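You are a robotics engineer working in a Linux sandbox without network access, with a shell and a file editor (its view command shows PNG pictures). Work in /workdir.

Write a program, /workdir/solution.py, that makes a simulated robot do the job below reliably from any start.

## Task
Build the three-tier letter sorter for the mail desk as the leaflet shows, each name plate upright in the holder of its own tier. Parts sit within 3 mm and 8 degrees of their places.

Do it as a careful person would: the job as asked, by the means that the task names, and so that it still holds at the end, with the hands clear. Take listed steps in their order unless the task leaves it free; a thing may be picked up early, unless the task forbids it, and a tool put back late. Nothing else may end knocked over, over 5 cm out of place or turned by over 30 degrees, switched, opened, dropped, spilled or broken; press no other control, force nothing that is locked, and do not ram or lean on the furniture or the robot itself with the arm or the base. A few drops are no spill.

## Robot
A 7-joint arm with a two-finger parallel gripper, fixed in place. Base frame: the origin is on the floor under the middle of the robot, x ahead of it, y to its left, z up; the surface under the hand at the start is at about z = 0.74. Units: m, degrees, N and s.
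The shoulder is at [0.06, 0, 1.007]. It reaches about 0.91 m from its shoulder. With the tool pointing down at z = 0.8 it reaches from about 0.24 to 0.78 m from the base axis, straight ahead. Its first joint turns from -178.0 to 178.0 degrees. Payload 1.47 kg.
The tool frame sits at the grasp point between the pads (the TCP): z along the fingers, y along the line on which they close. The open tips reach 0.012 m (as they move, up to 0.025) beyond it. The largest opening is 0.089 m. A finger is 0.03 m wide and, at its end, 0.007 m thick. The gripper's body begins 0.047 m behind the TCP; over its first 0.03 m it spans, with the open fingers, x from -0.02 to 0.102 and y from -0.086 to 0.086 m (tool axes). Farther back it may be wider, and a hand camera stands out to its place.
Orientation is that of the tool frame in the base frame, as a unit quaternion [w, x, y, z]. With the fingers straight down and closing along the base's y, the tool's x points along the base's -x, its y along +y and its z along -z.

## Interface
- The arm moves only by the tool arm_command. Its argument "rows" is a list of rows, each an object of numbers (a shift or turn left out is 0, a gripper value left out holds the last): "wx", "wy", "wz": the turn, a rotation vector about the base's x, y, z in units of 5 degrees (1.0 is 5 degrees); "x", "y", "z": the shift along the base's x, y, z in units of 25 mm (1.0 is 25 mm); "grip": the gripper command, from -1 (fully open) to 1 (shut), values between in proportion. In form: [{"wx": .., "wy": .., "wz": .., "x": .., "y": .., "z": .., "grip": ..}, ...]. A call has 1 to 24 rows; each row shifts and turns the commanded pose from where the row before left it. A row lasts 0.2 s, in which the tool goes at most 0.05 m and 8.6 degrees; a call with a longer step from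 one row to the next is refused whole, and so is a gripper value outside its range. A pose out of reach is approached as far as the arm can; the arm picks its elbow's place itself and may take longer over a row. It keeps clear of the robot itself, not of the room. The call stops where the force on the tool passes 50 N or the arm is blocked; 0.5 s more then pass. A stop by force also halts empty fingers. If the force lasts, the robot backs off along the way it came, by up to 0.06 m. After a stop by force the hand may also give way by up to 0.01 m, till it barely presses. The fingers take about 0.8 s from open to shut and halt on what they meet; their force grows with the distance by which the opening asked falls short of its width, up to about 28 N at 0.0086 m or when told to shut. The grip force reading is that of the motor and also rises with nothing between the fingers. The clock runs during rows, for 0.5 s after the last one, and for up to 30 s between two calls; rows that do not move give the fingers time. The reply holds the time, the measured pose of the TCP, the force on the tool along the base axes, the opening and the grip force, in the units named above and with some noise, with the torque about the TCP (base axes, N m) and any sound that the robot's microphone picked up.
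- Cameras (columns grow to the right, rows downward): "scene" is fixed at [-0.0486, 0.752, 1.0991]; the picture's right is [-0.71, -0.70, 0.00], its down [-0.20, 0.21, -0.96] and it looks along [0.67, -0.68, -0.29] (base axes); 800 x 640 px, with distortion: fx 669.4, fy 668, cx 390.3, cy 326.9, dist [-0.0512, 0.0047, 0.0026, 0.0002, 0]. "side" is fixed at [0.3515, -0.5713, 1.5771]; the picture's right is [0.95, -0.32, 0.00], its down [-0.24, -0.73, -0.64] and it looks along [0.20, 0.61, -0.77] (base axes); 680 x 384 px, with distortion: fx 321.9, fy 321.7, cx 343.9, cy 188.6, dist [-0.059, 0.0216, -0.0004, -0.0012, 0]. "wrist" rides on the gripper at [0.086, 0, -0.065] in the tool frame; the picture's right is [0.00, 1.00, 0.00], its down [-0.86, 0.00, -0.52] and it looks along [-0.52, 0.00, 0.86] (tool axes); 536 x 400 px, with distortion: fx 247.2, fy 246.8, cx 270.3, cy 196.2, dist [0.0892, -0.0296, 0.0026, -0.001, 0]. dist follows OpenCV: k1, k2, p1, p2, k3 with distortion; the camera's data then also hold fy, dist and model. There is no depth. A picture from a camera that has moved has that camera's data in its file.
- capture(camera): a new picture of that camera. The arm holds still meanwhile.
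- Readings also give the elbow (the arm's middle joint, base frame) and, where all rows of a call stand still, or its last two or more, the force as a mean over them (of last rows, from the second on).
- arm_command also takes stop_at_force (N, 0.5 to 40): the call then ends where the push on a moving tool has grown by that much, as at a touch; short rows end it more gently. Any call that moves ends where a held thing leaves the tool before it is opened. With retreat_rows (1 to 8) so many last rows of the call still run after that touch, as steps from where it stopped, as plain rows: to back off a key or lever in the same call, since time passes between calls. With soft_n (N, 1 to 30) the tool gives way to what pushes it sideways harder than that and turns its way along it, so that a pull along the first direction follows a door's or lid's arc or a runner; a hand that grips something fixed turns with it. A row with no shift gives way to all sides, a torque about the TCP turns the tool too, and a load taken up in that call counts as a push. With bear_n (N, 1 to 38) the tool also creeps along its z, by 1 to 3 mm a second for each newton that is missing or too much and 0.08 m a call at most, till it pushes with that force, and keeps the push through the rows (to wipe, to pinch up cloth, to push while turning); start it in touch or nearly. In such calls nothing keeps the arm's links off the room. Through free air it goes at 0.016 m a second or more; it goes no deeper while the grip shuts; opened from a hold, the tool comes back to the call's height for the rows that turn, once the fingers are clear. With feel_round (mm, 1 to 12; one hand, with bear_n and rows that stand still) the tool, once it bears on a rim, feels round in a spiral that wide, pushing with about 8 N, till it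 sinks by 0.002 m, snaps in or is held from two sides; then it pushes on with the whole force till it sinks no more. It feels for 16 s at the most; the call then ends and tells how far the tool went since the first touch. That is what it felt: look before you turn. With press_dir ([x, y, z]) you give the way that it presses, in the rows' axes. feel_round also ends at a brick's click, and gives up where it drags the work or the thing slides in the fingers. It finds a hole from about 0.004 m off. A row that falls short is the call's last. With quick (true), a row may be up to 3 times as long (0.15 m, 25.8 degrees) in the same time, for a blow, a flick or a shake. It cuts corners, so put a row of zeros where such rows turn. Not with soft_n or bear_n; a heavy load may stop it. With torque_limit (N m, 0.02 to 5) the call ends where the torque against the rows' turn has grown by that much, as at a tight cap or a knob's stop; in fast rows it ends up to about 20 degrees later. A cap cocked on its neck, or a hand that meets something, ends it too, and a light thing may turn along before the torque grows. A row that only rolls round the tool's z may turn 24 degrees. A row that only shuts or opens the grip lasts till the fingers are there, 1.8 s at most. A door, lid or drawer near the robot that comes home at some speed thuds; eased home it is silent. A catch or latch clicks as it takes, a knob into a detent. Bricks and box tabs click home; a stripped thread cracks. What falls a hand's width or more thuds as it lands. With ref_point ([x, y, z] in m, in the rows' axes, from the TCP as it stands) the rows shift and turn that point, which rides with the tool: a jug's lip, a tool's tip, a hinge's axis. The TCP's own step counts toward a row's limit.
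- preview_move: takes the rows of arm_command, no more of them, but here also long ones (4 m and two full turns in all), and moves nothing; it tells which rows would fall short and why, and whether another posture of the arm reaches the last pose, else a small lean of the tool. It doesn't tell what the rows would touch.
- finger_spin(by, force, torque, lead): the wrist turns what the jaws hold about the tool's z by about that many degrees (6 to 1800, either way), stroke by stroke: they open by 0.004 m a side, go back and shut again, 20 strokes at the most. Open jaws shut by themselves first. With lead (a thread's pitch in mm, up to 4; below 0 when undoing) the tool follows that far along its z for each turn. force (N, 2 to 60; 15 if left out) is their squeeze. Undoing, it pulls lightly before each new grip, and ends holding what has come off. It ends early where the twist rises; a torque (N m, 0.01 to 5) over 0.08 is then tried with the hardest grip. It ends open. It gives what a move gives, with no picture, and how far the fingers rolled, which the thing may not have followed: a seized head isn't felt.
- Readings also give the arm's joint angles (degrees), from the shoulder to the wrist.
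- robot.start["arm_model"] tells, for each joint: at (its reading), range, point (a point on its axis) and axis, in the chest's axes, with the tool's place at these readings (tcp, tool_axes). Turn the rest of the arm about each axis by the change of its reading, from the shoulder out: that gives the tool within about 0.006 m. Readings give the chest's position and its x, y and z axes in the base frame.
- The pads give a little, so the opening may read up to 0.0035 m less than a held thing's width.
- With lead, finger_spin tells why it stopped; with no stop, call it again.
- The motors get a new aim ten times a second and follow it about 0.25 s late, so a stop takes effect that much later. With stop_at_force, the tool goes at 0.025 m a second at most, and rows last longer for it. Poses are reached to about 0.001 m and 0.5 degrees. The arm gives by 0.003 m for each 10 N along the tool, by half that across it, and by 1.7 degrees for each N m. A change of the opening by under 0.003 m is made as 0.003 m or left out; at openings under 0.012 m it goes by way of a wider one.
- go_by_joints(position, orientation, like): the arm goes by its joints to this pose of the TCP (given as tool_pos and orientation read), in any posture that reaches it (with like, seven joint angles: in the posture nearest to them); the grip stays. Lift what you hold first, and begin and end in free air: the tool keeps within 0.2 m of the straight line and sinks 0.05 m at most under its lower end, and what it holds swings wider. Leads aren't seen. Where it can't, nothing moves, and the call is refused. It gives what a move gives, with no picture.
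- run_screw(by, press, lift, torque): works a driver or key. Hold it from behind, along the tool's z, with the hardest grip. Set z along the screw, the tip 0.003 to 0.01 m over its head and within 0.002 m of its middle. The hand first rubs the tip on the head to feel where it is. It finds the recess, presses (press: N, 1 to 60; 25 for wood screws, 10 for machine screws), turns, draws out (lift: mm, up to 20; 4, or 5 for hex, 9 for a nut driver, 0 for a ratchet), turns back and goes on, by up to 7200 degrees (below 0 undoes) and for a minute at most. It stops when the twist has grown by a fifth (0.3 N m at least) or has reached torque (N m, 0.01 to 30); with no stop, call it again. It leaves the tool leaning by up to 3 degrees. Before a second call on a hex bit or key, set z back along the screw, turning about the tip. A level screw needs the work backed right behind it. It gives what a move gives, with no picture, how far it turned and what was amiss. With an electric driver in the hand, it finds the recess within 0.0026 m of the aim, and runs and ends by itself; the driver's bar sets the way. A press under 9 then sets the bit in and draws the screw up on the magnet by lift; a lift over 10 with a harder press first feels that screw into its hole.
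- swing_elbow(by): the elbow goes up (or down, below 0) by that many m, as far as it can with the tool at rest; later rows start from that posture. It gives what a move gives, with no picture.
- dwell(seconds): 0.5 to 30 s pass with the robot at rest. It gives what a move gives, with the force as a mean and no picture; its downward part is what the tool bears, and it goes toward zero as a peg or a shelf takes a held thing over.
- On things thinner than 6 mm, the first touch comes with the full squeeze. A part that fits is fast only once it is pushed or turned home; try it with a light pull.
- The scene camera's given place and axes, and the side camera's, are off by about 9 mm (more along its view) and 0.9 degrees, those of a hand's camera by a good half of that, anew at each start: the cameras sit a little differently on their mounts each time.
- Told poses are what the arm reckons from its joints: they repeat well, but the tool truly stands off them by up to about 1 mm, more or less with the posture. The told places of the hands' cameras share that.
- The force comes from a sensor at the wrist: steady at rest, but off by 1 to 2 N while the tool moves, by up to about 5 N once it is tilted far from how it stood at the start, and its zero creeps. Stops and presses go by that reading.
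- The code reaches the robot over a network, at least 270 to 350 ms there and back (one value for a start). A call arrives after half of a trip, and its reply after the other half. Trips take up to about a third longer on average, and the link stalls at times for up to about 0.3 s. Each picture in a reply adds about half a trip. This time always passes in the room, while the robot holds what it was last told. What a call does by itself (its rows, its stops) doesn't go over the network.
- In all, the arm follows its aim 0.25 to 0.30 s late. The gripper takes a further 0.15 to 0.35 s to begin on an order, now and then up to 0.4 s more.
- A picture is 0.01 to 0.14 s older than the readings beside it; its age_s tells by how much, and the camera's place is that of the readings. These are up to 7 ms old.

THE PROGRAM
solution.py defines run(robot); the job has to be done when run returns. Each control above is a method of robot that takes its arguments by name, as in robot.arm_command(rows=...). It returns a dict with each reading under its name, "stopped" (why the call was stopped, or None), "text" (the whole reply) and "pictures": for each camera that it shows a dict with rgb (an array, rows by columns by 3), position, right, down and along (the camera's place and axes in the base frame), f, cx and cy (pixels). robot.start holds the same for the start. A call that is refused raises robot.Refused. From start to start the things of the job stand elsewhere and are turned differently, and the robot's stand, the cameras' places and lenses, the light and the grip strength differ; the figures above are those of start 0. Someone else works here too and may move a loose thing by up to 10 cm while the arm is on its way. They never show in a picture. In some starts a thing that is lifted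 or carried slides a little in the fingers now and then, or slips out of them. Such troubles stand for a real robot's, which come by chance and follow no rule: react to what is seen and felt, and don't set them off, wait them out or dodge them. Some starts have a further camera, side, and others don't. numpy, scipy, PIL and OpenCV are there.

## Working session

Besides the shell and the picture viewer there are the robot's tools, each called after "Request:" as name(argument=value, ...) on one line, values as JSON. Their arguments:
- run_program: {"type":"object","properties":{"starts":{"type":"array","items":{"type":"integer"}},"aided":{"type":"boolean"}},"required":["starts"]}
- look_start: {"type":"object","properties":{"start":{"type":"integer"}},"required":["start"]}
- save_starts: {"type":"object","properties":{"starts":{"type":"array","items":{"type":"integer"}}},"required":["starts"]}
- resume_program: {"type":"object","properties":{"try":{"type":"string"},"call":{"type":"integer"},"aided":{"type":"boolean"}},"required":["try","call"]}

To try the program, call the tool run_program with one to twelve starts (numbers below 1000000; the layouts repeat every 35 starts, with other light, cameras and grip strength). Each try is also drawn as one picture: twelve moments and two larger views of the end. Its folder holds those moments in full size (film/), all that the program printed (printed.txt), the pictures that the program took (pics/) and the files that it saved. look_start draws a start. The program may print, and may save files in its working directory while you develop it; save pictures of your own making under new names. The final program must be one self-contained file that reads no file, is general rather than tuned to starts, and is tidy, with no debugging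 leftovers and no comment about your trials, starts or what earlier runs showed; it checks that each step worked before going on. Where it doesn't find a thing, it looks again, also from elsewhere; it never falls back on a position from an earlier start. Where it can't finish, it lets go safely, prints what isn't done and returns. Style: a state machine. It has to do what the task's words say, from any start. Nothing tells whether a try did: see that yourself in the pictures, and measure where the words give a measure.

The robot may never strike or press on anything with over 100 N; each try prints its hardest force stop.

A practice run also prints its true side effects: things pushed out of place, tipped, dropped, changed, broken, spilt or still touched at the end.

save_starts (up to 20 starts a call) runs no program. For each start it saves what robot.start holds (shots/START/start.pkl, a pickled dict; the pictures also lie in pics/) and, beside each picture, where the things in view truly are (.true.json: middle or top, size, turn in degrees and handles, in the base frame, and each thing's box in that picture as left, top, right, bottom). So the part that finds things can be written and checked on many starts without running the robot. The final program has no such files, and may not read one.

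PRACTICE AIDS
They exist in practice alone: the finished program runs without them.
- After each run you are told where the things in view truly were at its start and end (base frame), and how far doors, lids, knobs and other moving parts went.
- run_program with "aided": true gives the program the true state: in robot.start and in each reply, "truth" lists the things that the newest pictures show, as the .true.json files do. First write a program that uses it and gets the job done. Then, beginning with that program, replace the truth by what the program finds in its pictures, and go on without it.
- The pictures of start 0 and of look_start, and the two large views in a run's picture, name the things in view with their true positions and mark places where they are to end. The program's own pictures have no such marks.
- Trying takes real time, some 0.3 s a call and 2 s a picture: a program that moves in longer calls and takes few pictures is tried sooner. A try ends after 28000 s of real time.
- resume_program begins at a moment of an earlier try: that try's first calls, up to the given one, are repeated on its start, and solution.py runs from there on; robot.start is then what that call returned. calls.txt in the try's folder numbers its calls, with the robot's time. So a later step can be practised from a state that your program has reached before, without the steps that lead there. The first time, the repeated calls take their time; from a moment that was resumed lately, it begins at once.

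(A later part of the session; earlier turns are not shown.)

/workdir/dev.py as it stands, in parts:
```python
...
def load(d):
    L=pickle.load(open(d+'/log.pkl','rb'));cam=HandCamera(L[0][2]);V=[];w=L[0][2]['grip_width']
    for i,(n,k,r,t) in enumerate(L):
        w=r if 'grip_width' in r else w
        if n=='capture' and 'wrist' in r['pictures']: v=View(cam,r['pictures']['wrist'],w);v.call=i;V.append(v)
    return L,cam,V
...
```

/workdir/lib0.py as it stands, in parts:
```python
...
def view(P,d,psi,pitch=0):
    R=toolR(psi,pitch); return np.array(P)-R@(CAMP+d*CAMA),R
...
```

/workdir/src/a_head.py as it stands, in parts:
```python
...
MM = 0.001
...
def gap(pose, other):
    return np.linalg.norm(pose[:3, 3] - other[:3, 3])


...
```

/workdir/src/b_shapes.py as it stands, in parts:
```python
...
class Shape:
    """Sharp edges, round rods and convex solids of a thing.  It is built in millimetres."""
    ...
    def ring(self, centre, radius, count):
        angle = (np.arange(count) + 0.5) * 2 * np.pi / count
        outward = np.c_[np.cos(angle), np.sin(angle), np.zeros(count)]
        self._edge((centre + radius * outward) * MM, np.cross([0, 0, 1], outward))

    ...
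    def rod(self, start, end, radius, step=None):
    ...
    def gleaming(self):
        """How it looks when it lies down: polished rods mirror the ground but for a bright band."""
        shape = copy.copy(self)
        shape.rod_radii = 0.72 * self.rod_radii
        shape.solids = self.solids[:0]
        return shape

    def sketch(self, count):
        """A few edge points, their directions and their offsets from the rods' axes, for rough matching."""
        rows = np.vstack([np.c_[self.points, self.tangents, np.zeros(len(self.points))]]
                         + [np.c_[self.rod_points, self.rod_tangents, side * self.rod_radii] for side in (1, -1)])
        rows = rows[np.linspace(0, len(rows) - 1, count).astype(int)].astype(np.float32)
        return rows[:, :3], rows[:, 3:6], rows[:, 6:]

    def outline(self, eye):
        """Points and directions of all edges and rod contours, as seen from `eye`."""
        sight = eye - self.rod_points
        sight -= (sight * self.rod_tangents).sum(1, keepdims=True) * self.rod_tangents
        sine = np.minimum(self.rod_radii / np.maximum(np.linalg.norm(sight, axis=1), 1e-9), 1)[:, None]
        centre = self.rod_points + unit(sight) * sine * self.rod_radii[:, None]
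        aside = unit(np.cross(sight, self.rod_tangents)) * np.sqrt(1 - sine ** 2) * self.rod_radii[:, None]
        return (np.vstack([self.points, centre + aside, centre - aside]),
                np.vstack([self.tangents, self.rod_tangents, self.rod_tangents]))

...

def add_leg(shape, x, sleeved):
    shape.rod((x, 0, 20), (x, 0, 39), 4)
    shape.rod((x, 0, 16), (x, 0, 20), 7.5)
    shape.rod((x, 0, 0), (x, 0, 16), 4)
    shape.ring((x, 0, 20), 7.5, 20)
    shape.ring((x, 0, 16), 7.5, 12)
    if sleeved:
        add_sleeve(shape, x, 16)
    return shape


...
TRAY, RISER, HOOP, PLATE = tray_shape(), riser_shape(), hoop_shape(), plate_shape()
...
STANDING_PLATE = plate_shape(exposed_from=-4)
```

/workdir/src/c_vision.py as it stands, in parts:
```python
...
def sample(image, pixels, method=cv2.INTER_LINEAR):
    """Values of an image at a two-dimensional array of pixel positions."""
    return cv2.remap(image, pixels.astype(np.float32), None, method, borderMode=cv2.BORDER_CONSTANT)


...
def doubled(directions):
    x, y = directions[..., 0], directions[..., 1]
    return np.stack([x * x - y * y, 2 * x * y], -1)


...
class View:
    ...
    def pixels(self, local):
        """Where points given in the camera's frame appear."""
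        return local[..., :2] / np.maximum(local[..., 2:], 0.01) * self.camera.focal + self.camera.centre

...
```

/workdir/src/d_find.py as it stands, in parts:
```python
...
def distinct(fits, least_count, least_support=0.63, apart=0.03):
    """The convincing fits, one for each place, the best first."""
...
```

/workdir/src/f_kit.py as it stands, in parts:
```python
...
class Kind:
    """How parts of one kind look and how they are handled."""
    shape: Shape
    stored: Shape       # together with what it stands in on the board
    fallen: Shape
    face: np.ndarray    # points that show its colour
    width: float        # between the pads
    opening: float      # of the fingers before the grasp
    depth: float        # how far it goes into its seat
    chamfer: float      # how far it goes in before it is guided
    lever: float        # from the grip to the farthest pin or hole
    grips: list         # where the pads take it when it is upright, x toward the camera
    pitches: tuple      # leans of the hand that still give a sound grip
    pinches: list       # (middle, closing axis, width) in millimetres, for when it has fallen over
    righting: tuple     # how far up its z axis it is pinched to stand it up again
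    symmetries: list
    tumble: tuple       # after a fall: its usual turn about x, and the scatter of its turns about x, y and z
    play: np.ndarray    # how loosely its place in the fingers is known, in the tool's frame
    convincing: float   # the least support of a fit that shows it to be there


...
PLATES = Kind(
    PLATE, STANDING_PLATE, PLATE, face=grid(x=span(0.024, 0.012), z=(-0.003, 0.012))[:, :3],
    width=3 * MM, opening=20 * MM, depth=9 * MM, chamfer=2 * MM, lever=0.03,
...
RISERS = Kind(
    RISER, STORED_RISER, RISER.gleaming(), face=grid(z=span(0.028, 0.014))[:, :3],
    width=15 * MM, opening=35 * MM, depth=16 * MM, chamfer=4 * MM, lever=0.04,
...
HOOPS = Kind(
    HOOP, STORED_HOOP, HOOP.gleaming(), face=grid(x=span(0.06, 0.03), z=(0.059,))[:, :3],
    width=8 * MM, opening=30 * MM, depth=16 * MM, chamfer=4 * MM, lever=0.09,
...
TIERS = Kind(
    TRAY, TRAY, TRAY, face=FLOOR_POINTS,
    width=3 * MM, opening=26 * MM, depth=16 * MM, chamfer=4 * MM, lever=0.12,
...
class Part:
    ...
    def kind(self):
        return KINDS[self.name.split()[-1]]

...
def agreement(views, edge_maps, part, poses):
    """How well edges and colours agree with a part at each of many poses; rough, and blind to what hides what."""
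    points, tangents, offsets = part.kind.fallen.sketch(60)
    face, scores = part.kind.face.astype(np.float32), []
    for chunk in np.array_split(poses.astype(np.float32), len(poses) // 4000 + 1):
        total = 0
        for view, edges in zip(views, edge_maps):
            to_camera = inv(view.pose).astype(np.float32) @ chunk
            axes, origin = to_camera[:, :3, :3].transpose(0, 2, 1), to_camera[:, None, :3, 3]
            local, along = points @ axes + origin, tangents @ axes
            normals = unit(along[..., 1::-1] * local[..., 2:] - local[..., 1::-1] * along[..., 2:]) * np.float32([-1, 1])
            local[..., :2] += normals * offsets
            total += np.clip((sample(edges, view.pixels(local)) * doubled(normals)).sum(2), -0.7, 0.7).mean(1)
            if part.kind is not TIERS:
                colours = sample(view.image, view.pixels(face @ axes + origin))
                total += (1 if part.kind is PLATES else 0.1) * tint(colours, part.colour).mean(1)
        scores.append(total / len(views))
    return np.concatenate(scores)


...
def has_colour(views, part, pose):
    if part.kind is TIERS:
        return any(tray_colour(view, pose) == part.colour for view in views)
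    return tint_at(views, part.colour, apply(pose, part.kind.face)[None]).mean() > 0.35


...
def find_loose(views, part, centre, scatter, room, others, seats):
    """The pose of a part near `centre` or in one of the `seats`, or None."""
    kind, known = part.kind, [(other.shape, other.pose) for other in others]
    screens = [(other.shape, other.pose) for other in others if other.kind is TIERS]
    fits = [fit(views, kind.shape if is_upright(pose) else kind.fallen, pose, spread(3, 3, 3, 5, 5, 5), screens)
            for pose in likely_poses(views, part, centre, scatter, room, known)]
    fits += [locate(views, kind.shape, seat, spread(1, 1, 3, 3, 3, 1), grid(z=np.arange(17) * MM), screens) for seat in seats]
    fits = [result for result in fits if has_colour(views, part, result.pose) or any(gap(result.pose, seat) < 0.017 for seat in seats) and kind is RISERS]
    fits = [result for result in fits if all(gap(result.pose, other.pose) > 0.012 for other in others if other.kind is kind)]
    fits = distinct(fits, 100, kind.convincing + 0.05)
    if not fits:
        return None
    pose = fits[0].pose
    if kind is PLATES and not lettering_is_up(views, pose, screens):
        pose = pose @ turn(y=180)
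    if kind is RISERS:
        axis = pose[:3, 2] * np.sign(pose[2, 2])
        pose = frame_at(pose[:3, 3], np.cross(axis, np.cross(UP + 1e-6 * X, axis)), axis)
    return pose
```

View /workdir/start0/pics/000_scene.png

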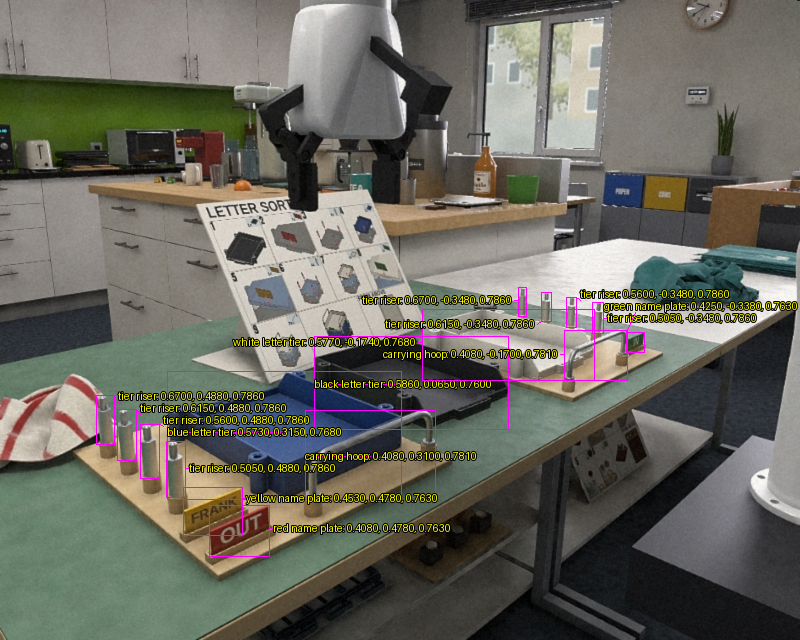

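```bash
cd /workdir && python - <<'EOF'
import re
p='src/b_shapes.py';s=open(p).read()
old=s[s.index('    def sketch(self, count):'):s.index('    def outline(self, eye):')]
new='''    def sketch(self, count):
        """A few marks for rough matching: point, direction, offset from a rod's axis, and weight."""
        rows = np.vstack([np.c_[self.points, self.tangents, np.zeros(len(self.points))]]
                         + [np.c_[self.rod_points, self.rod_tangents, side * self.rod_radii] for side in (1, -1)])
        return np.c_[rows[np.linspace(0, len(rows) - 1, count).astype(int)], np.ones(count)]

'''
s=s.replace(old,new)
s=s.replace('''def add_leg(shape, x, sleeved):''','''def lying_riser_shape():
    """The bright band along a riser that lies down, and its shoulders and ends."""
    shape = Shape(step=4)
    shape.rod((0, 0, -20), (0, 0, 20), 5.4)
    for end in (1, -1):
        shape.rod((0, 0, 20 * end), (0, 0, 35 * end), 2.9)
        shape.ring((0, 0, 20 * end), 6.5, 12)
        shape.ring((0, 0, 35.5 * end), 2.8, 8)
    return shape


def riser_sketch():
    """Marks of negative weight ask for an edge across the riser, or for none along it."""
    marks = ([(z, 5.4, 1) for z in (3.3, 10, 16.7)] + [(z, 2.9, 1) for z in (23.3, 28, 32.7)]
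             + [(36, 0, -1), (20, 4.5, -1), (28, 6.5, -1), (42, 3, -1)])
    return np.array([(0, 0, end * z * MM, 0, 0, 1, side * offset * MM, weight)
                     for z, offset, weight in marks for end in (1, -1) for side in (1, -1)])


def add_leg(shape, x, sleeved):''')
open(p,'w').write(s)

p='src/f_kit.py';s=open(p).read()
s=s.replace('''    fallen: Shape
''','''    fallen: Shape
    sketch: np.ndarray
''')
s=s.replace("PLATE, STANDING_PLATE, PLATE, face","PLATE, STANDING_PLATE, PLATE, PLATE.sketch(60), face")
s=s.replace("RISER.gleaming(), face","lying_riser_shape(), riser_sketch(), face")
s=s.replace("HOOP.gleaming(), face","HOOP.gleaming(), HOOP.gleaming().sketch(60), face")
s=s.replace("TRAY, TRAY, TRAY, face","TRAY, TRAY, TRAY, TRAY.sketch(60), face")
s=s.replace("points, tangents, offsets = part.kind.fallen.sketch(60)","points, tangents, offsets, weights = np.hsplit(part.kind.sketch.astype(np.float32), (3, 6, 7))")
s=s.replace("(sample(edges, view.pixels(local)) * doubled(normals)).sum(2), -0.7, 0.7)","(sample(edges, view.pixels(local)) * doubled(normals) * weights).sum(2), -0.7, 0.7)")
old=s[s.index('    fits = [result for result in fits if has_colour'):s.index('    fits = distinct(fits, 100')]
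s=s.replace(old,'''    fits = [result for result in fits if result.count > 100 and has_colour(views, part, result.pose)
            and all(gap(result.pose, other.pose) > 0.012 for other in others if other.kind is kind)]
''')
open(p,'w').write(s)
EOF
time python hunt.py riser
```

```text
107.1 riser 6s [-1. -0.  2.] tilt 89/90 s 0.65 n 206 | 0.23
107.3 riser 5s [-0. -1.  2.] tilt 87/90 s 0.57 n 204 
107.5 riser 5s [ 1. -1.  1.] tilt 89/90 s 0.64 n 202 | 0.20
107.7 riser 5s [-1.  0.  1.] tilt 90/90 s 0.56 n 206 | 0.24
112.1 riser 5s [-1. -0.  1.] tilt 89/90 s 0.64 n 202 | 0.24
112.2 riser 5s [-0. -0.  2.] tilt 89/90 s 0.69 n 203 
112.4 riser none []
112.6 riser 5s [-1. -2.  2.] tilt 75/67 s 0.61 n 172 | 0.44
112.8 riser 5s [-0. -0.  0.] tilt 0/0 s 0.78 n 246 | 0.47
99.1 riser 5s [1. 0. 0.] tilt 88/90 s 0.66 n 206 
99.2 riser 5s [ 1.  1. -1.] tilt 87/90 s 0.60 n 202 | 0.25
99.4 riser 5s [1. 0. 1.] tilt 87/90 s 0.61 n 196 | 0.28
99.6 riser none [(np.float64(0.45), 196), (np.float64(0.33), 204)]
99.8 riser 5s [ 1. -1.  1.] tilt 89/90 s 0.71 n 204 | 0.41
real	1m15.249s
user	1m16.042s
sys	0m2.757s
```

```bash
cd /workdir && cat mont.py; rm -f v/a.png; python - <<'EOF'
import cv2,glob,numpy as np
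fs=[f'shots/{s}/pics/000_wrist.png' for s in range(35)]
import os
fs=[f if os.path.exists(f) else (glob.glob(os.path.dirname(f)+'/*wrist.png')+[None])[0] for f in fs]
ims=[cv2.resize(cv2.imread(f),(170,128)) for f in fs if f]
while len(ims)%7: ims.append(ims[0]*0)
cv2.imwrite('v/a.png',np.vstack([np.hstack(ims[i:i+7]) for i in range(0,len(ims),7)]))
EOF
grep -h -A4 -E "^GRASP" runs/018_start106/trace.txt runs/018_start99/trace.txt | grep -oE " w [0-9.]+" | sort | uniq -c | sort -k3 -n | head -40 | tr '\n' ' '; grep -h "left" runs/018_start1{03,11}/trace.txt; python - <<'EOF'
import pickle
for d in ('018_start103','018_start111'):
    L=pickle.load(open(f'/workdir/runs/{d}/log.pkl','rb'))
    for l in L:
        if 'left' in (l[2].get('stopped') or ''): print(l[2]['stopped'],'|',l[2]['grip_width'], list(l[2].keys()))
EOF
```

```text
import cv2,numpy as np,sys
def mont(files,cols,scale,out,labels=None):
    ims=[]
    for i,f in enumerate(files):
        im=cv2.imread(f) if isinstance(f,str) else f
        im=cv2.resize(im,None,fx=scale,fy=scale,interpolation=cv2.INTER_AREA if scale<1 else cv2.INTER_CUBIC)
        if labels: cv2.putText(im,str(labels[i]),(5,20),0,0.6,(0,255,255),2)
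        ims.append(im)
    h=max(i.shape[0] for i in ims);w=max(i.shape[1] for i in ims)
    ims=[np.pad(i,((0,h-i.shape[0]),(0,w-i.shape[1]),(0,0))) for i in ims]
    while len(ims)%cols: ims.append(np.zeros_like(ims[0]))
    cv2.imwrite(out,np.vstack([np.hstack(ims[i:i+cols]) for i in range(0,len(ims),cols)]))
if __name__=='__main__':
    mont(sys.argv[4:],int(sys.argv[1]),float(sys.argv[2]),sys.argv[3],[f.split('/')[-1] for f in sys.argv[4:]])
     10  w 2.7       6  w 2.9       4  w 7.5      12  w 14.8      16  w 15.0       2  w 20.0       3  w 20.1       3  w 25.5       1  w 25.6       2  w 29.9       8  w 34.7       6  w 34.8   #103 arm_c 24 t 252.6 [544.8 383.  975.1] F [0.5, -0.6, -0.2] w 0.0 j3 13.4 stopped in row 14: the held thing left the tool; the commanded pose is
  #123 arm_c 4 t 290.8 [352.2 528.  815.1] F [0.0, 0.5, -0.3] w 0.0 j3 -4.9 stopped in row 4: the held thing left the tool; the commanded pose is 
stopped in row 14: the held thing left the tool; the commanded pose is now the measured one | 0.0 ['stopped', 'text', 't', 'tool_pos', 'orientation', 'ft_force', 'wrist_torque', 'grip_width', 'gripper_force', 'joint angles', 'elbow', "joints allow a turn about the tool's z of", 'chest position', 'chest axes', 'heard', 'stopped in row 14', 'truth', 'pictures']
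stopped in row 4: the held thing left the tool; the commanded pose is now the measured one | 0.0 ['stopped', 'text', 't', 'tool_pos', 'orientation', 'ft_force', 'wrist_torque', 'grip_width', 'gripper_force', 'joint angles', 'elbow', "joints allow a turn about the tool's z of", 'chest position', 'chest axes', 'stopped in row 4', 'truth', 'pictures']
```

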